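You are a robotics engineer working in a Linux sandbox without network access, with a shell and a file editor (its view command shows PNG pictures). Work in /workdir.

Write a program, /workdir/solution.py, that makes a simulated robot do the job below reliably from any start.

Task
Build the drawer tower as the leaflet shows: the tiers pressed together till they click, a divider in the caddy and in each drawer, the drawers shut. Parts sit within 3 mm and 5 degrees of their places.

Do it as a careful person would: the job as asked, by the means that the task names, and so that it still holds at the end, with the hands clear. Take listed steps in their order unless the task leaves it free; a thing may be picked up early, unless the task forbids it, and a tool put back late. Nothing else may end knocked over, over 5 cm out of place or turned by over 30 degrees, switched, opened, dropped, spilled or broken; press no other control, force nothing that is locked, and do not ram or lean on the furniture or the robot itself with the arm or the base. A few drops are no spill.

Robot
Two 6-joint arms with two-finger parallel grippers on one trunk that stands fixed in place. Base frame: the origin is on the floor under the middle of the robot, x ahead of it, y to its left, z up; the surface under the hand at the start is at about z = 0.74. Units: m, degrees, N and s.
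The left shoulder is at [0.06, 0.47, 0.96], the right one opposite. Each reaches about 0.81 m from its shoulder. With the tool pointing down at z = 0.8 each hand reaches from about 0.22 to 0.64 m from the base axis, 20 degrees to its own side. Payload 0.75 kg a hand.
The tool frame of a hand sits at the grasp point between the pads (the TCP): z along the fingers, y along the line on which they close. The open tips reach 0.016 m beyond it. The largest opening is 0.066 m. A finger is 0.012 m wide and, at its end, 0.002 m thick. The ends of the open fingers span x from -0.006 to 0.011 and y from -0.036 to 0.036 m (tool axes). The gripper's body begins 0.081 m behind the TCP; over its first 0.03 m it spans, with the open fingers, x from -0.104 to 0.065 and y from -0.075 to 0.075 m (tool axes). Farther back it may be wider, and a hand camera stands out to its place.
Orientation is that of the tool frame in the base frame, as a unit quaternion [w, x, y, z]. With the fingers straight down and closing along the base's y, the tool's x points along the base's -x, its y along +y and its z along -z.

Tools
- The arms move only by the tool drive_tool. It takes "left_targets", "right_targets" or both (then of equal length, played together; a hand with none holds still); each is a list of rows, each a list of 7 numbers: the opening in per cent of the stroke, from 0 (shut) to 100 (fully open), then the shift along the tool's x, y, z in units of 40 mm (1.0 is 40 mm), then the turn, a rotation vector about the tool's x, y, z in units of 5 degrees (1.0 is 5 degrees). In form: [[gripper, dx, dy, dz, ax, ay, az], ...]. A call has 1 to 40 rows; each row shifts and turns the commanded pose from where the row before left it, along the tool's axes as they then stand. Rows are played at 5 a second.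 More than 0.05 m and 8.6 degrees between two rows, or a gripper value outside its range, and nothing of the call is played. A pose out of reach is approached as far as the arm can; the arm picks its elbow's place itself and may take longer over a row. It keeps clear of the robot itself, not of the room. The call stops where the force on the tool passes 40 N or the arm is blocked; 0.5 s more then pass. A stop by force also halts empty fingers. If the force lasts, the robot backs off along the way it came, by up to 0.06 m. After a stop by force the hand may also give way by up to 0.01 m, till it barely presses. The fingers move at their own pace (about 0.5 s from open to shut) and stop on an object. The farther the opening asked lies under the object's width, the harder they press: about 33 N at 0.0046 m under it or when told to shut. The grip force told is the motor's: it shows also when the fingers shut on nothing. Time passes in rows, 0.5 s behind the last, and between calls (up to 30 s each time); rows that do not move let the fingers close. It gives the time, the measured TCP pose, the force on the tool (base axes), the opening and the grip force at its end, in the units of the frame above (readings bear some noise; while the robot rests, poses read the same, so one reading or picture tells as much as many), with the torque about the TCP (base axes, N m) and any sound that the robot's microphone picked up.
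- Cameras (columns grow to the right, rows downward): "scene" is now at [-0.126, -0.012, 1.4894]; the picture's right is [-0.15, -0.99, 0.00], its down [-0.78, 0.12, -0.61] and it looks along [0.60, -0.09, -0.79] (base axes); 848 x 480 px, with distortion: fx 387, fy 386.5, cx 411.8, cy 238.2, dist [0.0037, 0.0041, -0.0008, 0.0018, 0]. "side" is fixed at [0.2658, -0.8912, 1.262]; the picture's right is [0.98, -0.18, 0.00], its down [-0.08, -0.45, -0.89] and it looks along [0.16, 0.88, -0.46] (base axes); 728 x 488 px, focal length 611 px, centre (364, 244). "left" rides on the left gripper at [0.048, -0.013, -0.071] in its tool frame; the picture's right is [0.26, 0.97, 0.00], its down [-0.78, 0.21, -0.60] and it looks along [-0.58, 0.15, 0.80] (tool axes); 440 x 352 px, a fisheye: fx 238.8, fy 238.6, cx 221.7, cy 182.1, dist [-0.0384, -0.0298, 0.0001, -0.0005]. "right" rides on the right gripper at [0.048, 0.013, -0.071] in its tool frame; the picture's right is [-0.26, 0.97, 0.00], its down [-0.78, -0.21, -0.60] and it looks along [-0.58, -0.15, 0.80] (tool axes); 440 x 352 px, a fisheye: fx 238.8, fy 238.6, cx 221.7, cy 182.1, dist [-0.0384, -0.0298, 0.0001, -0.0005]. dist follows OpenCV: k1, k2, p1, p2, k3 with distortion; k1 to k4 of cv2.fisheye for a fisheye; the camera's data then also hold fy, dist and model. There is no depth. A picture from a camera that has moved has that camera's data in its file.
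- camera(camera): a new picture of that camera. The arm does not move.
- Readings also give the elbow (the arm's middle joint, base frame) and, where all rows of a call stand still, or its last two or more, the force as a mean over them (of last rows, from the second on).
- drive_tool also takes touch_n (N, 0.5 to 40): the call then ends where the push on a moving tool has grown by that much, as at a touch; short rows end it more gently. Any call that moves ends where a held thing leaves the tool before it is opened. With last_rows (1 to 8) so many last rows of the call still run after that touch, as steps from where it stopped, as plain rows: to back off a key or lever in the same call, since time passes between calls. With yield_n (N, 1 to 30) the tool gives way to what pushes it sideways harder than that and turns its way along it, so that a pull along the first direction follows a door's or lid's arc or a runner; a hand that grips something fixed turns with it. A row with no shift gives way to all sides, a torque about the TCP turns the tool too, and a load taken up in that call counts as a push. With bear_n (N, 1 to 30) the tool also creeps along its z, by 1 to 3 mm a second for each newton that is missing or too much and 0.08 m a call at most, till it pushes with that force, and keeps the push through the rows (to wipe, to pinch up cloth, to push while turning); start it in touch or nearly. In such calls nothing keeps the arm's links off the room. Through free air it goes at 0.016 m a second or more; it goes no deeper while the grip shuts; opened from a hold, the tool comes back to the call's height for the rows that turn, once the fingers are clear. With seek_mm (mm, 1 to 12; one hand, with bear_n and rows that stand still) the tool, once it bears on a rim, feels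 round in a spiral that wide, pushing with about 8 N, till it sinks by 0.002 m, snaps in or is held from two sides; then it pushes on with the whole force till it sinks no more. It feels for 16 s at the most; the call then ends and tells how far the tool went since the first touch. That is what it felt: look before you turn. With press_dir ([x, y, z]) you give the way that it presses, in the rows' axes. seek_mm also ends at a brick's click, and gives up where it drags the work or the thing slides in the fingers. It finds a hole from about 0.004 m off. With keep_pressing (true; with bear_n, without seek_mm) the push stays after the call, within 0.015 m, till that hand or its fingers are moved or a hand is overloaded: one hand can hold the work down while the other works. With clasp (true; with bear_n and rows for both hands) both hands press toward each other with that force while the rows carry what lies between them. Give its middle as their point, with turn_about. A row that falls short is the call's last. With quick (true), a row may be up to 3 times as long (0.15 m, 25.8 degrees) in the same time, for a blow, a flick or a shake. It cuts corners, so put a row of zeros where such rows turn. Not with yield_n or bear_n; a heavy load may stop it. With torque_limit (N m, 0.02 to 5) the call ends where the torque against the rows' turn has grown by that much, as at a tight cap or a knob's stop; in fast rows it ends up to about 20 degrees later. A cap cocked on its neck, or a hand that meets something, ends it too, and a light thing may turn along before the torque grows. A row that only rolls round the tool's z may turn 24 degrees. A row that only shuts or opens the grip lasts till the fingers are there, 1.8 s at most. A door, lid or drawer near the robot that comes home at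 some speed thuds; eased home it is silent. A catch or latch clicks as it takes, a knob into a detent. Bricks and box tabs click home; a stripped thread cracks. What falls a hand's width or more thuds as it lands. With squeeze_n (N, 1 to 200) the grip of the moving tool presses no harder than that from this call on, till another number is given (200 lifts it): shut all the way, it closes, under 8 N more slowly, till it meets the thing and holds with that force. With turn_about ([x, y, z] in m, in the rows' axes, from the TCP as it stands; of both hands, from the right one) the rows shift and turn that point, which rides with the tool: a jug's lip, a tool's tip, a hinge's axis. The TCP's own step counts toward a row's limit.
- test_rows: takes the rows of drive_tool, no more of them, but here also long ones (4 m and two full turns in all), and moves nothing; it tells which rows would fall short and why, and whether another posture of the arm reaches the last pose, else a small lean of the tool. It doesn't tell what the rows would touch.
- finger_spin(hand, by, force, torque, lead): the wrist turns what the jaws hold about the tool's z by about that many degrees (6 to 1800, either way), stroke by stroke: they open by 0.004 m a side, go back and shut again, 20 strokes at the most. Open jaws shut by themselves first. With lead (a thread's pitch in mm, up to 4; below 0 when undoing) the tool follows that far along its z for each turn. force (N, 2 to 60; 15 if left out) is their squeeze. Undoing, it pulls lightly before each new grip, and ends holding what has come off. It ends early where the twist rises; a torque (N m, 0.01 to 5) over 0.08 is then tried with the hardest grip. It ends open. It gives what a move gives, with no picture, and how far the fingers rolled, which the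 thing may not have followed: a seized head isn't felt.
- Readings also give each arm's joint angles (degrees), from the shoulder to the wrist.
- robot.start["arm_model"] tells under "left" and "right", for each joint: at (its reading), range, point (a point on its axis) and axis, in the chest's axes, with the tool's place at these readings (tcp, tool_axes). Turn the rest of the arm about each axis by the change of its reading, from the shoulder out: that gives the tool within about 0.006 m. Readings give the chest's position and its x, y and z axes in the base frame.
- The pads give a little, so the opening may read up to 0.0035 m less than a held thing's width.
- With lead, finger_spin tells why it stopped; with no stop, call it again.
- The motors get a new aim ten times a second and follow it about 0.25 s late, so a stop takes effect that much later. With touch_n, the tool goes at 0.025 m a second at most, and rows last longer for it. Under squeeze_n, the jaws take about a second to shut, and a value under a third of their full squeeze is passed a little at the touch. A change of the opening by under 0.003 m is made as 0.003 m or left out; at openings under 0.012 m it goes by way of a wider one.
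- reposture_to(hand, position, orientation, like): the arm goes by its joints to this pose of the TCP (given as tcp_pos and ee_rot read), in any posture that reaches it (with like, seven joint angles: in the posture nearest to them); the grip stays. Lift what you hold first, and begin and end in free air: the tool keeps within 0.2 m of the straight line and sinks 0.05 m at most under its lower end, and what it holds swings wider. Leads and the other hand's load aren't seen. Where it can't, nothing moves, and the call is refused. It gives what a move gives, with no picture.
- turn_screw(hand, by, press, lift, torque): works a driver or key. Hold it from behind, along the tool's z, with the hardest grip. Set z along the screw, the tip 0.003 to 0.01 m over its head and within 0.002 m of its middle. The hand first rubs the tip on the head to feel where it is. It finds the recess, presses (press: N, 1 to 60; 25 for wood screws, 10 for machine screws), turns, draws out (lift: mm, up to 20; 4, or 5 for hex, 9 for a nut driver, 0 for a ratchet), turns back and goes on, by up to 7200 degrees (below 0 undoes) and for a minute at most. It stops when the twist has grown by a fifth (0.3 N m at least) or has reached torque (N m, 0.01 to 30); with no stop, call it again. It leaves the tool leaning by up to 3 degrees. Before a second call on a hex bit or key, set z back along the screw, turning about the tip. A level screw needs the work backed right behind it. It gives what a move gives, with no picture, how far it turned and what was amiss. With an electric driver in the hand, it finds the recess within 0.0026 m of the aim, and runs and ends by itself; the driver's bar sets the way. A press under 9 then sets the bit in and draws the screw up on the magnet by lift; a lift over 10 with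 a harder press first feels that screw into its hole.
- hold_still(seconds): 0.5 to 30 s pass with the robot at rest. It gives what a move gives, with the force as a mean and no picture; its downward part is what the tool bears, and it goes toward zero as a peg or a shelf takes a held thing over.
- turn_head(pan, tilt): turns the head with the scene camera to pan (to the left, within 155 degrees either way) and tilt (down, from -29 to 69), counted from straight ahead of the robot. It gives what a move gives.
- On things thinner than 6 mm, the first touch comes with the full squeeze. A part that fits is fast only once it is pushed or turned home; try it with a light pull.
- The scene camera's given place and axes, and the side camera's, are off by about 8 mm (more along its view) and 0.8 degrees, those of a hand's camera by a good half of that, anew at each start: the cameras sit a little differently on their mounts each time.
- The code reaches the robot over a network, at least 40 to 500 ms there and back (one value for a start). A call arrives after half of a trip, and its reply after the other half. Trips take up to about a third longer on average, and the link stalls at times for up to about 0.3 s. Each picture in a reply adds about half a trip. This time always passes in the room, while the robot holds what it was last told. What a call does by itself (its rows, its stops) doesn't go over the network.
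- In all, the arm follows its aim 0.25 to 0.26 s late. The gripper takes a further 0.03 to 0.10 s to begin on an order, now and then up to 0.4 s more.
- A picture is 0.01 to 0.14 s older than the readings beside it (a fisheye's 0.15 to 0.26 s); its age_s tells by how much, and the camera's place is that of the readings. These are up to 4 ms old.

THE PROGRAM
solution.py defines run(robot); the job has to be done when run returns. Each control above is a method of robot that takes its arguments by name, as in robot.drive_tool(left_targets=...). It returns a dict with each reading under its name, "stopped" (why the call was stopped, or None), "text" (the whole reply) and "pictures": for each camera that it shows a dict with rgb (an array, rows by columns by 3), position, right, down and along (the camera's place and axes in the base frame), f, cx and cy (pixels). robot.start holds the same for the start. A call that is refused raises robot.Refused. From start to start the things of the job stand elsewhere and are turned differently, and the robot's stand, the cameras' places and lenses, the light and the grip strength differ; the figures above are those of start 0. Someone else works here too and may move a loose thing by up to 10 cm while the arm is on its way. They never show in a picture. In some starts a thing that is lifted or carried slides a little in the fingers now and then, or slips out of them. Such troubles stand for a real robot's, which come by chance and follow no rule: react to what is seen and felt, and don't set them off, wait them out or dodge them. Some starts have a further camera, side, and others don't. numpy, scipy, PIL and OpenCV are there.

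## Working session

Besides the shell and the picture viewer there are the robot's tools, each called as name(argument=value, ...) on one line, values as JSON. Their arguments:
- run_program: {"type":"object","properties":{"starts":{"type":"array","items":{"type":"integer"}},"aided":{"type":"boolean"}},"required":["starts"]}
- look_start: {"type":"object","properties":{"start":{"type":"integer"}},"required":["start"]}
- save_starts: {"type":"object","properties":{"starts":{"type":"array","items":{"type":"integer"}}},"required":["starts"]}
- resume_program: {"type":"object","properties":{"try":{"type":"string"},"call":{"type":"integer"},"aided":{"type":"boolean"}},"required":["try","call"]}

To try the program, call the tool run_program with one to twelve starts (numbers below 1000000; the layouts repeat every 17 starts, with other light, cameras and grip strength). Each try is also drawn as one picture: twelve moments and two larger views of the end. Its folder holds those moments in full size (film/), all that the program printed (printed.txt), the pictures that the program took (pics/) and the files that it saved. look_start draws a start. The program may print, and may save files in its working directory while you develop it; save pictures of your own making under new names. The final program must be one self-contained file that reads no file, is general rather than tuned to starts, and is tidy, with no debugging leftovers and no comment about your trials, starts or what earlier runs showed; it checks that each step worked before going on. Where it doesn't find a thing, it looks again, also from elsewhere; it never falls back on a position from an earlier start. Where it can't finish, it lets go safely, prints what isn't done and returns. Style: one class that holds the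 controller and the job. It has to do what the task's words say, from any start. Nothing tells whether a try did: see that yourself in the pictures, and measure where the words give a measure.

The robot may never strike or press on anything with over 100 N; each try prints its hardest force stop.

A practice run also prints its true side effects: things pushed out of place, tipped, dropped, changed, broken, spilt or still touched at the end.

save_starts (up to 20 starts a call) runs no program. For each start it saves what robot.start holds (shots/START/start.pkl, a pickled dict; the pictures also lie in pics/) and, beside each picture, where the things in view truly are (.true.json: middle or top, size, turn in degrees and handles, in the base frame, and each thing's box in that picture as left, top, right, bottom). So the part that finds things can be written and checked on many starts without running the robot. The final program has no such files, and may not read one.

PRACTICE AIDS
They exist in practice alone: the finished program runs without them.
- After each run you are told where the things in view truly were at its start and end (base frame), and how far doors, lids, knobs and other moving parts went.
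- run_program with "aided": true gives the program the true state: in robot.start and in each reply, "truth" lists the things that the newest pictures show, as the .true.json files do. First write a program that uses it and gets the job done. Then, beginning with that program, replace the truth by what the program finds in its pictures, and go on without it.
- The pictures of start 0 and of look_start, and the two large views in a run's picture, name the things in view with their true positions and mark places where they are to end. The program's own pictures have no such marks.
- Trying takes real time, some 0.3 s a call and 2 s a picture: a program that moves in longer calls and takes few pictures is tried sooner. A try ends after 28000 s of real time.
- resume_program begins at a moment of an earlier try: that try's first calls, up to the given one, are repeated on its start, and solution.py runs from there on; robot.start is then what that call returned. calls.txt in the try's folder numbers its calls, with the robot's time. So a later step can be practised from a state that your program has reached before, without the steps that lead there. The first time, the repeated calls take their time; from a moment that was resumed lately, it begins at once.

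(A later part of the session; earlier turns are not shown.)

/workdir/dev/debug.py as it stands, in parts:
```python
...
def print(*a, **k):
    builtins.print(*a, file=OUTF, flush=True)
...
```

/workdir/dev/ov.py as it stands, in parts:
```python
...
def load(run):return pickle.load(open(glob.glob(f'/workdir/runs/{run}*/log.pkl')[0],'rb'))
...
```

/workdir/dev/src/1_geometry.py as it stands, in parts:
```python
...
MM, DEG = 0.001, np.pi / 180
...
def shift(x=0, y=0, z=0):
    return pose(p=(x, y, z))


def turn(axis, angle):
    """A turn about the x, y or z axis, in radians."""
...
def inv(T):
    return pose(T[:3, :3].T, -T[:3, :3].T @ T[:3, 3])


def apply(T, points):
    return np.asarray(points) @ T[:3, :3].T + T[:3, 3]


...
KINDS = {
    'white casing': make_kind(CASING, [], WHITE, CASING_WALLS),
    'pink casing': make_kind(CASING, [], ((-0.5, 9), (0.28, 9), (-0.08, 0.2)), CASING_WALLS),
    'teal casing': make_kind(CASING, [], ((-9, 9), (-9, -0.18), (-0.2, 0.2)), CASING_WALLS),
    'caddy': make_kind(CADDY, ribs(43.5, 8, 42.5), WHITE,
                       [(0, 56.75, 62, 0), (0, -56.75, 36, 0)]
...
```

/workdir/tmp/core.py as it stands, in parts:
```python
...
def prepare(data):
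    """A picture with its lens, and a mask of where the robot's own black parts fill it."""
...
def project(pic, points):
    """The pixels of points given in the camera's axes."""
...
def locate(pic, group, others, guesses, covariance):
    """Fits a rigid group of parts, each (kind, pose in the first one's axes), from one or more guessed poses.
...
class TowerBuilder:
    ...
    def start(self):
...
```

```bash
cd /workdir && cat dev/src/6_job.py; cat dev/debug.py; cat dev/resume.sh dev/sum.sh dev/show.sh dev/build.sh
```

```text
    # ------------------------------------------------------------ the leaflet's steps

    def start(self):
        for hand in HANDS:
            self.calibrate(hand, prepare(self.robot.start['pictures'][hand]))
        self.park()
        self.robot.turn_head(pan=0, tilt=50)
        if not self.survey():
            raise RuntimeError('not all parts were found')
        for name in sorted(self.loose(), key=lambda name: -abs(self.centre(name)[1])):
            if not self.nodes[name].sure and not self.inspect(name):
                raise RuntimeError(f'the {name} was not seen closely')

    def loose(self, sort=None):
        """The parts that stand on the board or in their holders."""
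        return [name for name in self.parts(sort) if self.nodes[name].sort != 'holder'
                and self.nodes[name].parent in ('board', *self.parts('holder'))]

    def blockers(self, site, prints):
        """The things on the tower's site and in the drawers' lane, but for one drawer that can be the first in."""
        on_site, in_lane = ([name for name, points in prints.items() if self.within(points, site, *zone)]
                            for zone in (SITE, LANE))
        spare = [name for name in in_lane if self.nodes[name].sort == 'drawer' and name not in on_site][:1]
        return [name for name in dict.fromkeys(on_site + in_lane) if name not in spare]

    def choose_site(self):
        """A place for the tower that both arms reach well, its front to the left, with little to clear away."""
        prints = self.footprints(set(self.parts()) - {BASE})
        sites = []
        for x, y, a in itertools.product(np.arange(0.27, 0.47, 0.015), np.arange(-0.12, 0.121, 0.015), range(150, 211, 10)):
            T = self.level(x, y, a * DEG, PLUG)
            if self.on_board(T, 0.075):
                blockers = self.blockers(T, prints)
                if all(self.nodes[self.root(name)].sort != 'holder' for name in blockers):
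                    reach = sum((max(0, np.linalg.norm((x, y) - SHOULDER[hand][:2]) - 0.53) / 0.04)**2 for hand in HANDS)
                    sites.append((len(blockers) + reach + ((a - 180) / 25)**2, T))
        if not sites:
            raise RuntimeError('there is no place for the tower')
        return min(sites, key=lambda site: site[0])[1]

    def clear_site(self, site):
        for name in self.blockers(site, self.footprints(set(self.loose()) - {BASE})):
            uses = [site @ shift(0, -OUT, FLOOR)] if self.nodes[name].sort == 'drawer' else [site @ shift(z=2 * TIER)]
            self.relocate(name, self.grips_for(name, uses), site)

    def found_tower(self):
        site = self.choose_site()
        self.clear_site(site)
        self.fetch(BASE, [site], site)
        self.put(BASE, site)

    def fit_drawer(self, casing):
        """Slides a drawer into a casing, most of the way."""
        site = self.place(BASE)
        prints = self.footprints(self.loose('drawer'))
        name = min(prints, key=lambda n: (not self.within(prints[n], site, *LANE), np.linalg.norm(self.centre(n) - site[:3, 3])))
        entry, deep = shift(0, -OUT, FLOOR + 1.7 * MM), shift(0, -AJAR, FLOOR + 0.5 * MM)
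        poses = [shift(0, -8 * MM, 22 * MM) @ entry, entry, deep, shift(z=50 * MM) @ deep]
        self.fetch(name, [self.place(casing) @ T for T in (entry, deep)], site, ('left',))
        tolerance = spread([0.7, 2, 0.9], [0.7, 0.8, 0.5])
        self.bring(name, casing, poses, (0, -0.07, 0.025), -90, 0.165)
        for _ in range(4):
            self.align(name, casing, shift(y=-8 * MM) @ entry, spread([1, 2, 1.2], 1))
            self.align(name, casing, entry, tolerance)
            self.settle(name, self.place(casing) @ entry, tolerance)
            self.glide(name, self.place(casing) @ shift(y=19 * MM) @ entry, 3 * MM)
            self.touched(name, casing)
            if self.observe(name, casing)[1, 3] > 13 * MM - OUT:
                break
            self.glide(name, self.place(casing) @ entry, 5 * MM)
        else:
            raise RuntimeError(f'the {name} does not go into the {casing}')
        for T in (shift(y=-40 * MM) @ deep, deep):
            self.glide(name, self.place(casing) @ T, 4 * MM)
            self.touched(name, casing)
            depth = self.observe(name, casing)[1, 3]
        if depth < -AJAR - 8 * MM:
            raise RuntimeError(f'the {name} sticks in the {casing}')
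        self.release(name, casing, FLOOR)

    def shut(self, casing):
        """Shuts a drawer by pinching its front to the casing's crossbar, which leaves the tower where it is."""
        name = self.held(casing, 'drawer')
        choices = [Record(hand=hand, hold=shift(x * MM, -57.8 * MM, 29 * MM) @ turn('z', flip * DEG) @ turn('y', lean * DEG)
                          @ DOWN @ pose(p=-TIP), cost=(lean / 30)**2 + (hand == 'right'))
                   for hand, x, flip, lean in itertools.product(HANDS, (-19, 19), (0, 180), (0, -15, 15, -30, 30))]
        reached = [(c.cost + 0.3 * np.linalg.norm(q - self.arms[c.hand].q), c) for c in choices
                   for q in [self.posture(c.hand, self.place(casing) @ c.hold)] if leeway(q) > 5 * DEG]
        if not reached:
            raise RuntimeError(f'the front of the {name} is out of reach')
        choice = min(reached, key=lambda pair: pair[0])[1]
        hand, ajar = choice.hand, np.clip(self.place(name, casing)[1, 3], -40 * MM, 0)
        over = self.place(casing) @ shift(y=ajar / 2) @ choice.hold
        self.arms[hand].grip = min(STROKE, 32 * MM - ajar)
        self.travel(hand, self.posture(hand, over @ shift(z=-40 * MM)))
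        self.glide(hand, over)
        self.glide(hand, self.place(casing) @ choice.hold, 3 * MM, grip=26 * MM)
        self.settle(hand, self.place(casing) @ choice.hold, spread([3, 1, 2.5], [2, 2, 1]))
        opening = self.set_grip(hand, 0, 5)[f'{hand}_opening']
        self.set_grip(hand, RELEASE_OPEN + 4 * MM)
        self.withdraw(hand)
        self.loosen(BASE, self.sliding(BASE, 1.5, 1.5))
        if opening > 7 * MM:
            raise RuntimeError(f'the {name} does not shut')
        self.add(name, casing, shift(0, -1 * MM, FLOOR), spread(0.2, 0.15), 'shut drawer')

    def fit_divider(self, tier):
        """Lowers a divider into the slots of the caddy, or of the drawer in a casing."""
        sort, box = ('yellow divider', tier) if tier == 'caddy' else ('purple divider', self.held(tier, 'shut drawer'))
        name = min(self.loose(sort), key=lambda name: self.centre(name)[0])
        y, ribs_top, rim = SLOT[self.nodes[box].sort]
        seat, hover = shift(0, y, FLOOR), shift(0, y, ribs_top + 5 * MM)
        poses = [shift(0, y, rim + 18 * MM), hover, seat]
        flips = [turn('z', 0), turn('z', np.pi)]
        wanted = [self.grips_for(name, [self.place(box) @ T @ flip for T in poses]) for flip in flips]
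        for choices, flip in zip(wanted, flips):
            for choice in choices:
                choice.flip = flip
        choice = self.pick(name, wanted[0] + wanted[1])
        hand = choice.hand
        poses = [T @ choice.flip for T in poses]
        _, hover, seat = poses
        self.bring(name, box, poses, (0, y, ribs_top), -90 if hand == 'left' else 90, 0.165, True)
        tolerance = spread([0.7, 0.5, 1.5], [1, 1, 0.5])
        for x, y in ((0, 0), (0, 0), (1, 1), (-1, -1), (1, -1), (-1, 1)):
            self.align(name, box, shift(x * MM, y * MM, rim - ribs_top) @ hover, tolerance, True)
            self.align(name, box, shift(x * MM, y * MM) @ hover, tolerance, True)
            self.creep(name, self.place(box) @ shift(x * MM, y * MM, -2.5 * MM) @ hover, tolerance)
            print('>>> at', gap(hover, self.place(name, box)) / spread(1, 1))
            self.glide(name, shift(z=-9 * MM) @ self.place(name), 3 * MM)
            self.touched(name, box)
            ends = apply(self.observe(name, box, True), [[-0.04, 0, 0], [0.04, 0, 0]])
            print('>>> got', gap(hover, self.place(name, box)) / spread(1, 1), (ends[:, 2] - ribs_top) / MM)
            if ends[:, 2].max() < ribs_top - 2.5 * MM:
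                break
            self.glide(name, shift(z=rim - ribs_top + 22 * MM) @ self.place(name))
            self.touched(name, box)
            self.observe(name, box, True)
        else:
            raise RuntimeError(f'the {name} does not go into its slots')
        self.glide(name, self.place(box) @ shift(z=-2 * MM) @ seat, 3 * MM)
        self.release(name, box, FLOOR)
        self.add(name, box, seat, spread(0.2, 0.15), sort)
        self.loosen(BASE, self.sliding(BASE, 2, 2))
        self.observe_only(hand, box)

    def observe_only(self, hand, box):
        self.see(self.snap(OTHER[hand]), box)
        self.see(self.snap(hand), box)

    def stack(self, name, lower):
        """Sets a casing or the caddy on the tier below."""
        seat, tolerance = shift(z=TIER), spread([0.7, 0.7, 1.5], [0.8, 0.8, 0.5])
        hover = shift(z=PLUG + 5 * MM) @ seat
        poses = [shift(z=28 * MM) @ hover, hover, seat]
        hand = self.fetch(name, [self.place(lower) @ seat], self.place(BASE), ('right',)).hand
        for _ in range(4):
            self.bring(name, lower, poses, (0, 0, TIER + 35 * MM), 90, 0.19)
            self.align(name, lower, shift(z=14 * MM) @ hover, spread([1.2, 1.2, 2], 1))
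            self.align(name, lower, hover, tolerance)
            self.creep(name, self.place(lower) @ shift(z=-3 * MM) @ hover, tolerance)
            print('>>> at', gap(seat, self.place(name, lower)) / spread(1, 1))
            self.glide(name, shift(z=-11 * MM) @ self.place(name), 3 * MM)
            self.touched(name, lower)
            corners = apply(self.observe(name, lower), [[x, y, 0] for x in (-0.046, 0.046) for y in (-0.058, 0.058)])
            print('>>> got', gap(seat, self.place(name, lower)) / spread(1, 1), (corners[:, 2] - TIER) / MM)
            if corners[:, 2].max() < TIER + 4 * MM:
                break
            self.glide(name, shift(z=45 * MM) @ self.place(name))
            self.park(hand)
        self.release(name, lower, TIER)
        self.add(name, lower, seat, spread(0.3, 0.2), name)
        self.loosen(BASE, self.sliding(BASE, 2, 2))
        self.see(self.snap(OTHER[hand]), lower)

    def press(self, name):
        """Presses on the middle of a tier's floor with shut fingers till it clicks."""
        T, hand = self.place(name), 'right'
        arm, away = self.arms[hand], np.arctan2(*(T[:2, 3] - SHOULDER[hand][:2])[::-1])
        for lean in (0, 10, 20, 30):
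            tool = pose(p=apply(T, [0, -0.012 * (name == 'caddy'), FLOOR])) @ turn('z', away) @ turn('y', -lean * DEG) @ DOWN @ pose(p=-TIP)
            if self.posture(hand, tool)[2] > 50 * DEG:
                break
        arm.grip = 0
        self.travel(hand, self.posture(hand, shift(z=80 * MM) @ tool))
        self.glide(hand, shift(z=15 * MM) @ tool)
        self.creep(hand, shift(z=4 * MM) @ tool, spread([2, 2, 2.1], 3))
        free = self.glide(hand, tool, 3 * MM)[f'{hand}_force'][2]
        _, places, axes = chain(hand, arm.q)
        per_newton = np.cross(axes, apply(tool, TIP) - places) @ [0, 0, -1] / STIFFNESS
        asked, felt, clicked = 0, free, False
        while not clicked and felt < 33 and asked < 45:
            more = np.clip((34 - felt) / 2, 2, 5)
            reply = self.drive(hand, [arm.q + per_newton * more] * 2)
            asked, felt, clicked = asked + more, reply[f'{hand}_force'][2], 'snap' in reply.get('heard', '')
            print('>>> press', asked, reply[f'{hand}_force'], gap(tool, self.place(hand)) / spread(1, 1))
        self.drive(hand, [arm.q - per_newton * asked * k / 6 for k in range(1, 7)])
        print('>>> unloaded', gap(tool, self.place(hand)) / spread(1, 1))
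        self.glide(hand, shift(z=80 * MM) @ self.place(hand))
        self.resync(hand)
        self.loosen(BASE, self.sliding(BASE, 3, 2))
        if not clicked:
            raise RuntimeError(f'the {name} does not click')
        self.see(self.snap(OTHER[hand]), name)

    def attempt(self, step, *arguments):
        for _ in range(2):
            try:
                return step(*arguments)
            except RuntimeError as trouble:
                print(trouble)
                if 'where it was' not in str(trouble):
                    raise
                self.review()
        return step(*arguments)

    def build(self):
        steps = [(self.start,), (self.found_tower,)]
        for lower, upper in zip(TIERS, TIERS[1:]):
            steps += [(self.fit_drawer, lower), (self.shut, lower), (self.fit_divider, lower), (self.stack, upper, lower),
                      (self.press, upper)]
        steps += [(self.fit_divider, TIERS[-1]), (self.park,)]
        while self.done < len(steps):
            self.attempt(*steps[self.done])
            self.done += 1


def run(robot):
    TowerBuilder(robot).build()


# ======== debugging layer (dev only)
import pickle, time, traceback, os, builtins
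RESUME = None
OUTF = open('dbg.txt', 'w')
def print(*a, **k):
    builtins.print(*a, file=OUTF, flush=True)
np.set_printoptions(precision=2, suppress=True, linewidth=200)
KNAME = {id(k): n for n, k in KINDS.items()}
LOG = Record(pics=[], fits=[], calls=0, tag='', truth=None, moves=[], t=0)
_locate, _prepare = locate, prepare
def show6(s): return np.round(s / spread(1, 1), 1)
def prepare(data):
    pic = _prepare(data); pic.index = len(LOG.pics); LOG.pics.append((dict(data), LOG.truth)); return pic
def locate(pic, group, others, guesses, covariance):
    t = time.process_time(); fit = _locate(pic, group, others, guesses, covariance)
    LOG.fits.append(dict(pic=pic.index, group=[(KNAME[id(k)], T) for k, T in group], others=[(KNAME[id(k)], T) for k, T in others],
                         guesses=guesses, cov=covariance, T=fit and fit.T, score=fit and fit.score, size=fit and fit.size, tag=LOG.tag, secs=time.process_time() - t))
    return fit
class Spy:
    def __init__(s, robot): s._r = robot; s.start = robot.start; s.Refused = robot.Refused; LOG.truth = robot.start.get('truth')
    def __getattr__(s, name):
        def call(**k):
            r = getattr(s._r, name)(**k); LOG.calls += 1
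            if name == 'camera': LOG.truth = r.get('truth')
            else:
                LOG.t = r.get('t'); LOG.moves.append((LOG.calls, name, k, {a: b for a, b in r.items() if a not in ('pictures', 'truth')}))
                odd = [l for l in r['text'].split('\n') if l and not l.startswith(('left_', 'right_', 't:', 'chest', 'head pan', 'left joints allow', 'right joints allow'))]
                if odd: print('   !!', LOG.calls, odd)
            return r
        return call
class Debug(TowerBuilder):
    def truth_error(s, name):
        node = s.nodes[name]; sort = node.sort
        if sort == 'holder': name = s.family(name)[-1]; node = s.nodes[name]; sort = node.sort
        if not LOG.truth or sort == 'holder': return ''
        things = LOG.truth['things'] if isinstance(LOG.truth, dict) else LOG.truth
        if isinstance(things, dict): things = [t for v in things.values() for t in (v['things'] if isinstance(v, dict) else v)]
        c = apply(s.place(name), {'drawer': [0, -.0118, .02], 'shut drawer': [0, -.0118, .02], 'caddy': [0, 0, .0285]}.get(sort, (node.kind.low + node.kind.high) / 2))
        near = [t for t in things if all(w in t['name'] for w in sort.replace('shut', '').split())]
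        if not near: return ''
        t = min(near, key=lambda t: np.linalg.norm(c - t['centre'])); m = 180 if 'divider' in sort else 360
        s.terr = (c - t['centre']) * 1e3
        return f"T {np.round((c - t['centre']) * 1e3, 1)} {(heading(s.place(name)) / DEG - t['yaw'] + m / 2) % m - m / 2:.1f} {np.arccos(min(1, s.place(name)[2, 2])) / DEG:.1f}/{t['tilt']}"
    def measure(s, pic, name, *a, **k):
        LOG.tag = name; n = len(LOG.fits); before = s.place(name, pic.camera); sd = np.sqrt(np.diag(s.doubt(name, pic.camera)))
        s.surprise = 0; ok = super().measure(pic, name, *a, **k)
        print(f"  c{LOG.calls} p{pic.index} f{n} {pic.camera[:5]} {name}: {'ok' if ok else 'NO'}", ' '.join(f"{f['score'] or 0:.2f}/{f['size'] or 0:.0f}" for f in LOG.fits[n:]),
              f's{s.surprise:.0f}', show6(gap(before, s.place(name, pic.camera))), 'sd', show6(sd), s.truth_error(name))
        return ok
    def observe(s, name, target, *a):
        T = super().observe(name, target, *a); e = []
        for n in (name, target if target in TIERS else s.nodes[target].parent):
            s.terr = None; s.truth_error(n); e.append(s.terr)
        print(f'> c{LOG.calls} rel', show6(gap(pose(), T @ (turn('z', np.pi) if T[0, 0] < 0 else pose()))), 'off', None if e[0] is None or e[1] is None else np.round((e[0] - e[1]) @ s.place(target)[:3, :3], 1))
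        return T
    def checkpoint(s, tag):
        print(f'== {tag}: call {LOG.calls} t {LOG.t}')
        state = {k: v for k, v in s.__dict__.items() if k != 'robot' and not callable(v)}
        pickle.dump(state, open(f'state_{LOG.calls}.pkl', 'wb'))
    def restore(s, path):
        s.__dict__.update(pickle.load(open(path, 'rb')))
        for n in s.nodes.values(): n.kind = KINDS.get(n.sort)
def traced_method(name):
    def method(s, *a, **k):
        if name in STEPS: s.checkpoint(f'{name} {[x for x in a if isinstance(x, str)]}')
        else: print(f'- c{LOG.calls} {name}', [x for x in a if isinstance(x, str)])
        return getattr(TowerBuilder, name)(s, *a, **k)
    return method
STEPS = ('found_tower', 'fit_drawer', 'fit_divider', 'stack', 'shut', 'press', 'finish')
for _n in STEPS + ('inspect', 'pick', 'put', 'relocate', 'align', 'release', 'recover'):
    if hasattr(TowerBuilder, _n) and _n not in Debug.__dict__: setattr(Debug, _n, traced_method(_n))
def run(robot):
    t = time.process_time()
    if RESUME:
        b = Debug.__new__(Debug); b.robot = Spy(robot); b.restore(RESUME); LOG.calls = int(RESUME.split('_')[-1][:-4])
    else: b = Debug(Spy(robot))
    try: experiment(b)
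    except Exception: print(traceback.format_exc()[-700:]); builtins.print(traceback.format_exc().splitlines()[-1])
    b.checkpoint('end'); print('cpu', time.process_time() - t, 'pics', len(LOG.pics))
    pickle.dump(LOG.__dict__, open('log.pkl', 'wb'))
def experiment(b): b.build()
#!/bin/bash
# resume.sh RUN CALL [extra python line]  -> debug build that restores that checkpoint
cd /workdir; echo "RESUME = '$(ls -d /workdir/runs/$1*)/state_$2.pkl'" > tmp/exp.py; echo -e "$3" >> tmp/exp.py; dev/build.sh dbg tmp/exp.py
#!/bin/bash
# sum.sh RUN [from] -> only the notable lines
/workdir/dev/show.sh $1 "$2" | grep -E '^(==|>|the |[A-Za-z]*Error|cpu)|NO |!!| s([3-9][0-9]|[0-9]{3,}) '
#!/bin/bash
# show.sh RUN [from-pattern] -> compact dbg.txt
f=$(ls -d /workdir/runs/$1*)/dbg.txt; if [ -n "$2" ]; then sed -n "/$2/,\$p" $f; else cat $f; fi | sed -E 's/ sd \[[^]]*\]//; s/\[ +/[/g; s/ +/ /g; s/\. / /g; s/\.\]/]/g; s/-0 /0 /g; s/ (divider|casing)//g; s/holder of /H-/' | cut -c1-${W:-170}
#!/bin/bash
# build.sh            -> clean solution ; build.sh dbg [experiment.py] -> with debug layer
cd /workdir; cat dev/src/*.py > tmp/core.py
if [ -z "$1" ]; then cp tmp/core.py solution.py; else cat tmp/core.py dev/debug.py $2 > solution.py; fi
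python -m py_compile solution.py && rm -rf __pycache__
```

```bash
cd /workdir && dev/show.sh 015 'fit_drawer' | head -60; ls runs/015*; tail -40 runs/015*/calls.txt | cut -c1-200
```

```text
== fit_drawer ['pink']: call 196 t 315.3
- c196 relocate ['drawer 3']
- c196 pick ['drawer 3']
 c198 p9 f15 left drawer 3: ok 0.69/115 0.69/115 s4 [-1.8 0.8 -0.4 -0.2 0.1 0.2] T [-1.1 6.8 0.1] 1.0 0.2/0
 c200 p10 f17 left drawer 3: ok 0.77/148 s11 [-0.3 0.1 0.7 0.1 0.4 -0.3] T [-0.9 6.8 0.3] 0.9 0.2/0
- c209 put ['drawer 3']
- c212 release ['drawer 3', 'board']
 c216 p11 f18 left drawer 3: ok 0.68/120 0.69/120 s1 [-0.5 0.2 0 -0.1 0.2 0.1] T [-0.8 6.7 0.1] 0.9 0.1/0
- c216 pick ['drawer 3']
 c218 p12 f20 left drawer 3: ok 0.80/70 s2 [1.4 -2.2 -0.6 -0.3 -0.4 0.1] T [-0.2 6.3 0.1] 0.9 0.1/0
 c220 p13 f21 left drawer 3: ok 0.78/91 s4 [-0.6 -0.8 1.2 0.1 -0.3 -0.1] T [0.4 5.3 0.1] 0.8 0.1/0
 !! 225 ['stopped in row 5 (left hand): the held thing left the tool; the commanded pose is now the measured one']
the left arm stopped: stopped in row 5 (left hand): the held thing left the tool; the commanded pose is now the measured one
 File "solution.py", line 1100, in pick
 self.glide(hand, shift(z=25 * MM) @ self.place(hand) @ shift(z=-10 * MM), squeeze_n=200)
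 ~~~~~~~~~~^^^^^^^^^^^^^^^^^^^^^^^^^^^^^^^^^^^^^^^^^^^^^^^^^^^^^^^^^^^^^^^^^^^^^^^^^^^^^^
 File "solution.py", line 889, in glide
 return self.drive(hand, np.clip(path, LOWEST - 2 * DEG, HIGHEST + 2 * DEG), **options)
 ~~~~~~~~~~^^^^^^^^^^^^^^^^^^^^^^^^^^^^^^^^^^^^^^^^^^^^^^^^^^^^^^^^^^^^^^^^^^^^^
 File "solution.py", line 866, in drive
 raise RuntimeError(f'the {hand} arm stopped: {reply["stopped"]}')
RuntimeError: the left arm stopped: stopped in row 5 (left hand): the held thing left the tool; the commanded pose is now the measured one

== end: call 225 t 359.6
cpu 4.690595007000001 pics 14
calls.txt
dbg.txt
film
film.png
log.pkl
pics
printed.txt
solution.py
state_155.pkl
state_182.pkl
state_196.pkl
state_225.pkl
186 302.0 s drive_tool
187 303.0 s drive_tool
188 304.0 s drive_tool
189 305.4 s drive_tool
190 306.6 s drive_tool
191 307.8 s drive_tool
192 309.0 s drive_tool
193 310.2 s drive_tool
194 312.3 s drive_tool
195 315.3 s drive_tool
196 315.6 s camera
197 319.5 s drive_tool
198 319.8 s camera
199 321.6 s drive_tool
200 321.9 s camera
201 323.2 s drive_tool
202 324.8 s drive_tool
203 325.8 s drive_tool
204 326.8 s drive_tool
205 327.8 s drive_tool
206 328.8 s drive_tool
207 330.0 s drive_tool
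208 332.2 s drive_tool
209 334.0 s drive_tool
210 335.8 s drive_tool
211 336.8 s drive_tool
212 338.6 s drive_tool
213 339.8 s drive_tool
214 341.8 s drive_tool
215 343.2 s drive_tool
216 343.5 s camera
217 348.6 s drive_tool
218 348.9 s camera
219 350.5 s drive_tool
220 350.8 s camera
221 352.6 s drive_tool
222 354.1 s drive_tool
223 355.4 s drive_tool
224 357.6 s drive_tool
225 359.6 s drive_tool
```

```bash
cd /workdir && python - <<'E'
import pickle,glob,numpy as np
np.set_printoptions(precision=3,suppress=True,linewidth=200)
L=pickle.load(open(glob.glob('runs/015*/log.pkl')[0],'rb'))
for c,n,k,r in L['moves']:
    if c>=199:
        h='left'
        print(c,len(k.get('left_targets',[])),{a:b for a,b in k.items() if 'targets' not in a}, np.array(r['left_tcp_pos']), r['left_opening'], r['left_finger_force'], r['left_force'], r.get('heard'), r['stopped'])
print(L['moves'][-1][3]['text'])
E
ls runs/015*/film
```

```text
199 2 {} [0.547 0.252 0.811] 0.0655 0.1 [-0.1, -1.6, 3.8] None None
201 1 {} [0.544 0.251 0.807] 0.0275 0.0 [1.1, -0.8, 3.9] None None
202 4 {} [0.544 0.257 0.778] 0.0275 0.0 [-5.4, 2.5, 3.0] None None
203 1 {} [0.547 0.254 0.783] 0.0275 0.1 [-14.0, 5.2, 1.6] None None
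204 1 {} [0.544 0.255 0.778] 0.0275 0.1 [-2.6, 1.0, 2.0] None None
205 1 {} [0.546 0.257 0.783] 0.0275 0.0 [-11.2, 5.8, 2.5] None None
206 1 {} [0.544 0.255 0.777] 0.0275 0.0 [6.2, -2.6, 1.9] None None
207 1 {'squeeze_n': 200} [0.544 0.255 0.777] 0.0021 32.9 [1.3, -0.6, 1.2] None None
208 7 {} [0.544 0.254 0.799] 0.0021 33.6 [3.1, -1.4, -8.4] None None
209 5 {'squeeze_n': 200} [0.546 0.254 0.835] 0.0021 33.0 [4.4, -2.8, -8.0] None None
210 5 {} [0.501 0.25  0.809] 0.0021 33.2 [14.0, -7.0, -6.5] None None
211 1 {} [0.499 0.248 0.792] 0.0021 33.5 [2.0, -0.5, 3.4] None None
212 5 {} [0.505 0.248 0.777] 0.0021 33.0 [-10.9, 5.6, 10.0] None None
213 1 {} [0.506 0.247 0.773] 0.0162 0.0 [-1.6, 0.5, 3.5] None None
214 6 {} [0.503 0.249 0.821] 0.0162 0.1 [2.4, -1.2, -7.2] None None
215 1 {} [0.504 0.249 0.823] 0.0659 0.1 [4.7, -3.0, -6.0] None None
217 18 {} [0.581 0.219 0.855] 0.0659 0.0 [-19.0, 8.1, -0.4] None None
219 2 {} [0.585 0.224 0.815] 0.0659 0.0 [-9.4, 4.5, 3.1] None None
221 1 {} [0.583 0.218 0.815] 0.0279 0.0 [-10.3, 4.6, 1.1] None None
222 4 {} [0.585 0.22  0.787] 0.0279 0.1 [-0.8, 1.0, 3.6] None None
223 1 {'squeeze_n': 200} [0.586 0.22  0.786] 0.0021 32.8 [7.2, -3.3, 5.0] None None
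224 7 {} [0.585 0.22  0.805] 0.0021 33.0 [9.8, -4.9, -8.3] None None
225 5 {'squeeze_n': 200} [0.585 0.221 0.833] 0.0 25.8 [8.7, -3.7, 0.7] None stopped in row 5 (left hand): the held thing left the tool; the commanded pose is now the measured one
t: 359.6
left_tcp_pos: [0.5848, 0.2205, 0.8333]
left_ee_rot: [0.006, 0.876, 0.482, 0.021]
left_force: [8.7, -3.7, 0.7]
left_wrist_torque: [0.04, 0.26, -0.02]
left_opening: 0.0
left_finger_force: 25.8
left_joint angles: [26.0, 54.6, 0.0, 45.4, -1.7, 78.1, -96.1]
left_elbow: [0.3111, 0.3479, 1.0849]
right_tcp_pos: [0.3801, -0.0049, 0.8964]
right_ee_rot: [0.06, -0.445, 0.892, 0.039]
right_force: [-3.8, -4.8, -1.5]
right_wrist_torque: [0.2, -0.07, 0.0]
right_opening: 0.0
right_finger_force: 24.0
right_joint angles: [55.2, 40.8, 0.0, 59.6, 0.7, 71.4, 1.9]
right_elbow: [0.1981, -0.2721, 1.1481]
left joints allow a turn about the tool's z of: [80.0, -270.0]
chest position: [-0.0, 0.0001, 0.9599]
chest axes: [[1.0, 0.0, 0.0], [0.0, 1.0, 0.0], [0.0, 0.0, 1.0]]
head pan, tilt: [-0.1, 50.1]
stopped in row 5 (left hand): the held thing left the tool; the commanded pose is now the measured one
00_248s.png
01_263s.png
02_263s.png
03_279s.png
04_297s.png
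05_297s.png
06_315s.png
07_315s.png
08_332s.png
09_351s.png
10_351s.png
11_360s.png
```

View /workdir/runs/015_start1/film.png

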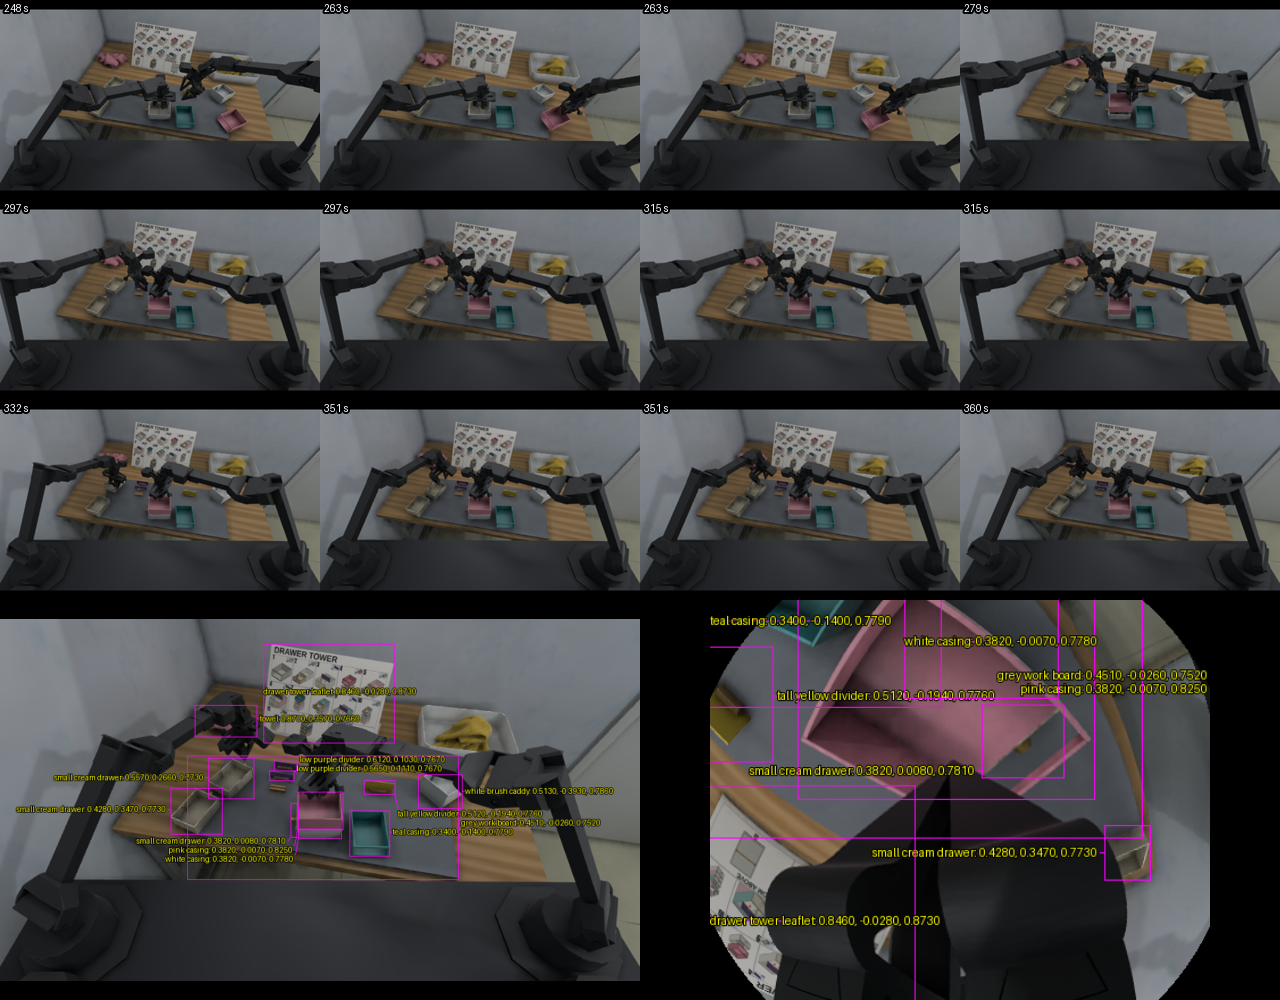

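```bash
cd /workdir && python - <<'E'
import pickle,glob,numpy as np
for f in sorted(glob.glob('runs/0*/log.pkl')):
    L=pickle.load(open(f,'rb'))
    if not isinstance(L,dict): 
        out=[(round(r[h+'_opening']*1e3,1),r[h+'_finger_force']) for t,c,r in L if isinstance(r,dict) for h in ('left','right') if r.get(h+'_finger_force',0)>10]
        print(f,sorted(set(out))[::max(1,len(set(out))//14)]); continue
    for h in ('left','right'):
        seq=[];prev=False
        for c,n,k,r in L['moves']:
            on=r[h+'_finger_force']>10
            if on and not prev: seq.append((c,round(r[h+'_opening']*1e3,1),r[h+'_finger_force']))
            prev=on
        if seq: print(f[5:15],h,seq)
E
```

```text
runs/002_start16/log.pkl [(0.0, 25.9)]
runs/003_start0/log.pkl []
runs/004_start14/log.pkl [(2.4, 27.7), (2.4, 27.8), (2.4, 27.9), (2.4, 28.1), (2.4, 28.2), (2.4, 28.7), (6.4, 27.4), (6.4, 27.6), (6.4, 27.8), (6.4, 27.9), (6.4, 28.0), (6.4, 28.6)]
runs/005_start0/log.pkl []
runs/006_start0/log.pkl []
009_start1 left [(62, 2.1, 33.2), (90, 4.2, 33.0)]
009_start1 right [(29, 2.3, 33.5), (45, 2.3, 32.9)]
010_start1 left [(100, 1.9, 33.2)]
012_start1 left [(106, 1.9, 32.7)]
013_start1 left [(101, 1.9, 33.4)]
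013_start1 right [(163, 2.3, 32.9), (301, 0.0, 23.3)]
014_start1 right [(162, 2.3, 32.9), (302, 0.0, 23.2)]
015_start1 left [(207, 2.1, 32.9), (223, 2.1, 32.8)]
015_start1 right [(163, 2.3, 32.8), (183, 0.0, 23.4)]
```

```bash
cd /workdir && ls runs; cat > tmp/flip.py <<'E'
import sys,pickle,glob,numpy as np
sys.path.insert(0,'tmp'); from core import *
for run in sys.argv[1:]:
    L=pickle.load(open(glob.glob(f'runs/{run}*/log.pkl')[0],'rb'))
    for i,f in enumerate(L['fits']):
        if len(f['guesses'])==2 and f['T'] is not None:
            pic=prepare(L['pics'][f['pic']][0]); g=[(KINDS[n],T) for n,T in f['group']]; o=[(KINDS[n],T) for n,T in f['others']]
            r=[locate(pic,g,o,[x],f['cov']) for x in f['guesses']]
            print(run,i,f['tag'],round(np.linalg.norm(f['T'][:3,3]),2),[(round(x.score,2),int(x.size)) for x in r if x], np.round(inv(f['T'])[:3,3]/np.linalg.norm(f['T'][:3,3]),1))
E
python tmp/flip.py 009 008 2>&1 | sed 's/np.float64//g' | head -40
```

```text
002_start16
003_start0
004_start14
005_start0
006_start0
007_start0
007_start3
007_start7
008_start1
009_start1
010_start1
011_start1
012_start1
013_start1
014_start1
015_start1
009 22 caddy 0.24 [((0.87), 102), ((0.49), 101)] [-0.5  0.2  0.8]
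009 24 pink casing 0.23 [((0.78), 117), ((0.74), 126)] [ 0.5 -0.2  0.9]
009 25 drawer 2 0.22 [((0.8), 106), ((0.59), 97)] [-0.   0.5  0.9]
009 26 drawer 3 0.23 [((0.78), 101), ((0.59), 92)] [-0.1  0.5  0.9]
009 29 drawer 1 0.24 [((0.82), 100), ((0.68), 100)] [ 0.5 -0.2  0.8]
009 33 teal casing 0.24 [((0.72), 113), ((0.67), 117)] [ 0.5 -0.2  0.8]
009 34 white casing 0.33 [((0.75), 64), ((0.79), 58)] [-0.5  0.6  0.6]
009 35 white casing 0.23 [((0.75), 129), ((0.79), 132)] [ 0.4 -0.3  0.9]
008 22 pink casing 0.24 [((0.7), 118), ((0.8), 110)] [ 0.5 -0.1  0.9]
008 23 caddy 0.24 [((0.88), 103), ((0.51), 105)] [-0.5  0.2  0.8]
008 25 drawer 3 0.22 [((0.8), 105), ((0.6), 99)] [-0.   0.5  0.9]
008 26 drawer 2 0.23 [((0.78), 92), ((0.59), 92)] [-0.1  0.5  0.9]
008 29 drawer 1 0.24 [((0.81), 97), ((0.68), 98)] [ 0.5 -0.2  0.8]
008 33 teal casing 0.25 [((0.73), 111), ((0.68), 114)] [ 0.5 -0.2  0.8]
008 34 white casing 0.34 [((0.79), 63), ((0.79), 58)] [-0.5  0.6  0.6]
008 35 white casing 0.23 [((0.74), 127), ((0.79), 130)] [ 0.4 -0.3  0.9]
```

```bash
cd /workdir && ls shots/0 shots/0/pics; python - <<'E'
import json,glob,cv2,numpy as np
tiles=[]
for s in range(17):
    f=glob.glob(f'shots/{s}/pics/*scene.png')[0]
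    t=json.load(open(f.replace('.png','.true.json')))
    things=t['things'] if isinstance(t,dict) else t
    l=[x for x in things if 'leaflet' in x['name']][0]
    b=[v for k,v in l.items() if 'box' in k][0]
    im=cv2.imread(f)[max(0,int(b[1])):int(b[3])+1,int(b[0]):int(b[2])+1]
    im=cv2.resize(im,(310,230),interpolation=cv2.INTER_CUBIC).astype(float)
    im=np.clip(im/np.percentile(im,90,axis=(0,1))*235,0,255).astype(np.uint8)
    cv2.putText(im,str(s),(3,18),0,0.7,(0,0,255),2); tiles.append(im)
while len(tiles)%5: tiles.append(np.zeros_like(tiles[0]))
cv2.imwrite('tmp/leaf.png',np.vstack([np.hstack(tiles[i:i+5]) for i in range(0,len(tiles),5)]))
E
```

```text
shots/0:
pics
start.pkl

shots/0/pics:
000_left.json
000_left.png
000_left.true.json
000_right.json
000_right.png
000_right.true.json
000_scene.json
000_scene.png
000_scene.true.json
000_side.json
000_side.png
000_side.true.jsonTraceback (most recent call last):
  File "<stdin>", line 7, in <module>
IndexError: list index out of range
```

View /workdir/tmp/leaf.png

```text
The path /workdir/tmp/leaf.png does not exist. Please provide a valid path.
```

```bash
cd /workdir && python - <<'E'
import json,glob,cv2,numpy as np
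tiles=[]
for s in range(17):
    f=glob.glob(f'shots/{s}/pics/*scene.png')[0]
    t=json.load(open(f.replace('.png','.true.json')))
    things=t['things'] if isinstance(t,dict) else t
    l=[x for x in things if 'leaflet' in x['name']][0]
    if s==0: print(l)
    b=[v for k,v in l.items() if isinstance(v,list) and len(v)==4][0]
    im=cv2.imread(f)[max(0,int(b[1])):int(b[3])+1,int(b[0]):int(b[2])+1]
    im=cv2.resize(im,(310,230),interpolation=cv2.INTER_CUBIC).astype(float)
    im=np.clip(im/np.percentile(im,90,axis=(0,1))*235,0,255).astype(np.uint8)
    cv2.putText(im,str(s),(3,18),0,0.7,(0,0,255),2); tiles.append(im)
while len(tiles)%5: tiles.append(np.zeros_like(tiles[0]))
cv2.imwrite('tmp/leaf.png',np.vstack([np.hstack(tiles[i:i+5]) for i in range(0,len(tiles),5)]))
E
```

```text
Traceback (most recent call last):
  File "<stdin>", line 7, in <module>
IndexError: list index out of range
```

View /workdir/tmp/leaf.png

```text
The path /workdir/tmp/leaf.png does not exist. Please provide a valid path.
```

```bash
cd /workdir && python - <<'E'
import json,glob
t=json.load(open('shots/0/pics/000_scene.true.json'))
things=t['things'] if isinstance(t,dict) else t
print(type(t), [x['name'] for x in things]); print(things[0])
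E
```

```text
<class 'dict'> ['small cream drawer', 'low purple divider', 'small cream drawer', 'low purple divider', 'small cream drawer', 'low purple divider', 'tall yellow divider', 'pink casing', 'teal casing', 'white brush caddy', 'grey work board', 'white casing']
{'name': 'small cream drawer', 'centre': [0.388, 0.112, 0.773], 'size': [0.09, 0.13, 0.04], 'yaw': 83.0, 'tilt': 0, 'foot_top_z': [0.753, 0.793], 'box': [300, 232, 345, 286]}
```

```bash
cd /workdir && python - <<'E'
import json,glob,cv2,numpy as np,pickle,sys
sys.path.insert(0,'tmp'); from core import *
tiles=[]
for s in range(17):
    st=pickle.load(open(f'shots/{s}/start.pkl','rb')); pic=prepare(st['pictures']['scene'])
    t=json.load(open(f'shots/{s}/pics/000_scene.true.json'))['things']
    b=[x for x in t if 'board' in x['name']][0]
    c=apply(shift(*b['centre'])@turn('z',b['yaw']*DEG),[0,0.39*np.sign(-np.sin(b['yaw']*DEG)),0.12])
    u,v=project(pic,apply(inv(pic.read),c)).astype(int)
    im=np.pad(pic.rgb,((100,100),(100,100),(0,0)))[v+100-62:v+100+58,u+100-80:u+100+80,::-1]
    im=cv2.resize(im,(320,240),interpolation=cv2.INTER_CUBIC).astype(float)
    im=np.clip(im/np.percentile(im,90,axis=(0,1))*235,0,255).astype(np.uint8)
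    cv2.putText(im,str(s),(3,18),0,0.7,(0,0,255),2); tiles.append(im)
while len(tiles)%5: tiles.append(np.zeros_like(tiles[0]))
cv2.imwrite('tmp/leaf.png',np.vstack([np.hstack(tiles[i:i+5]) for i in range(0,len(tiles),5)]))
E
```

```text
(no output)
```

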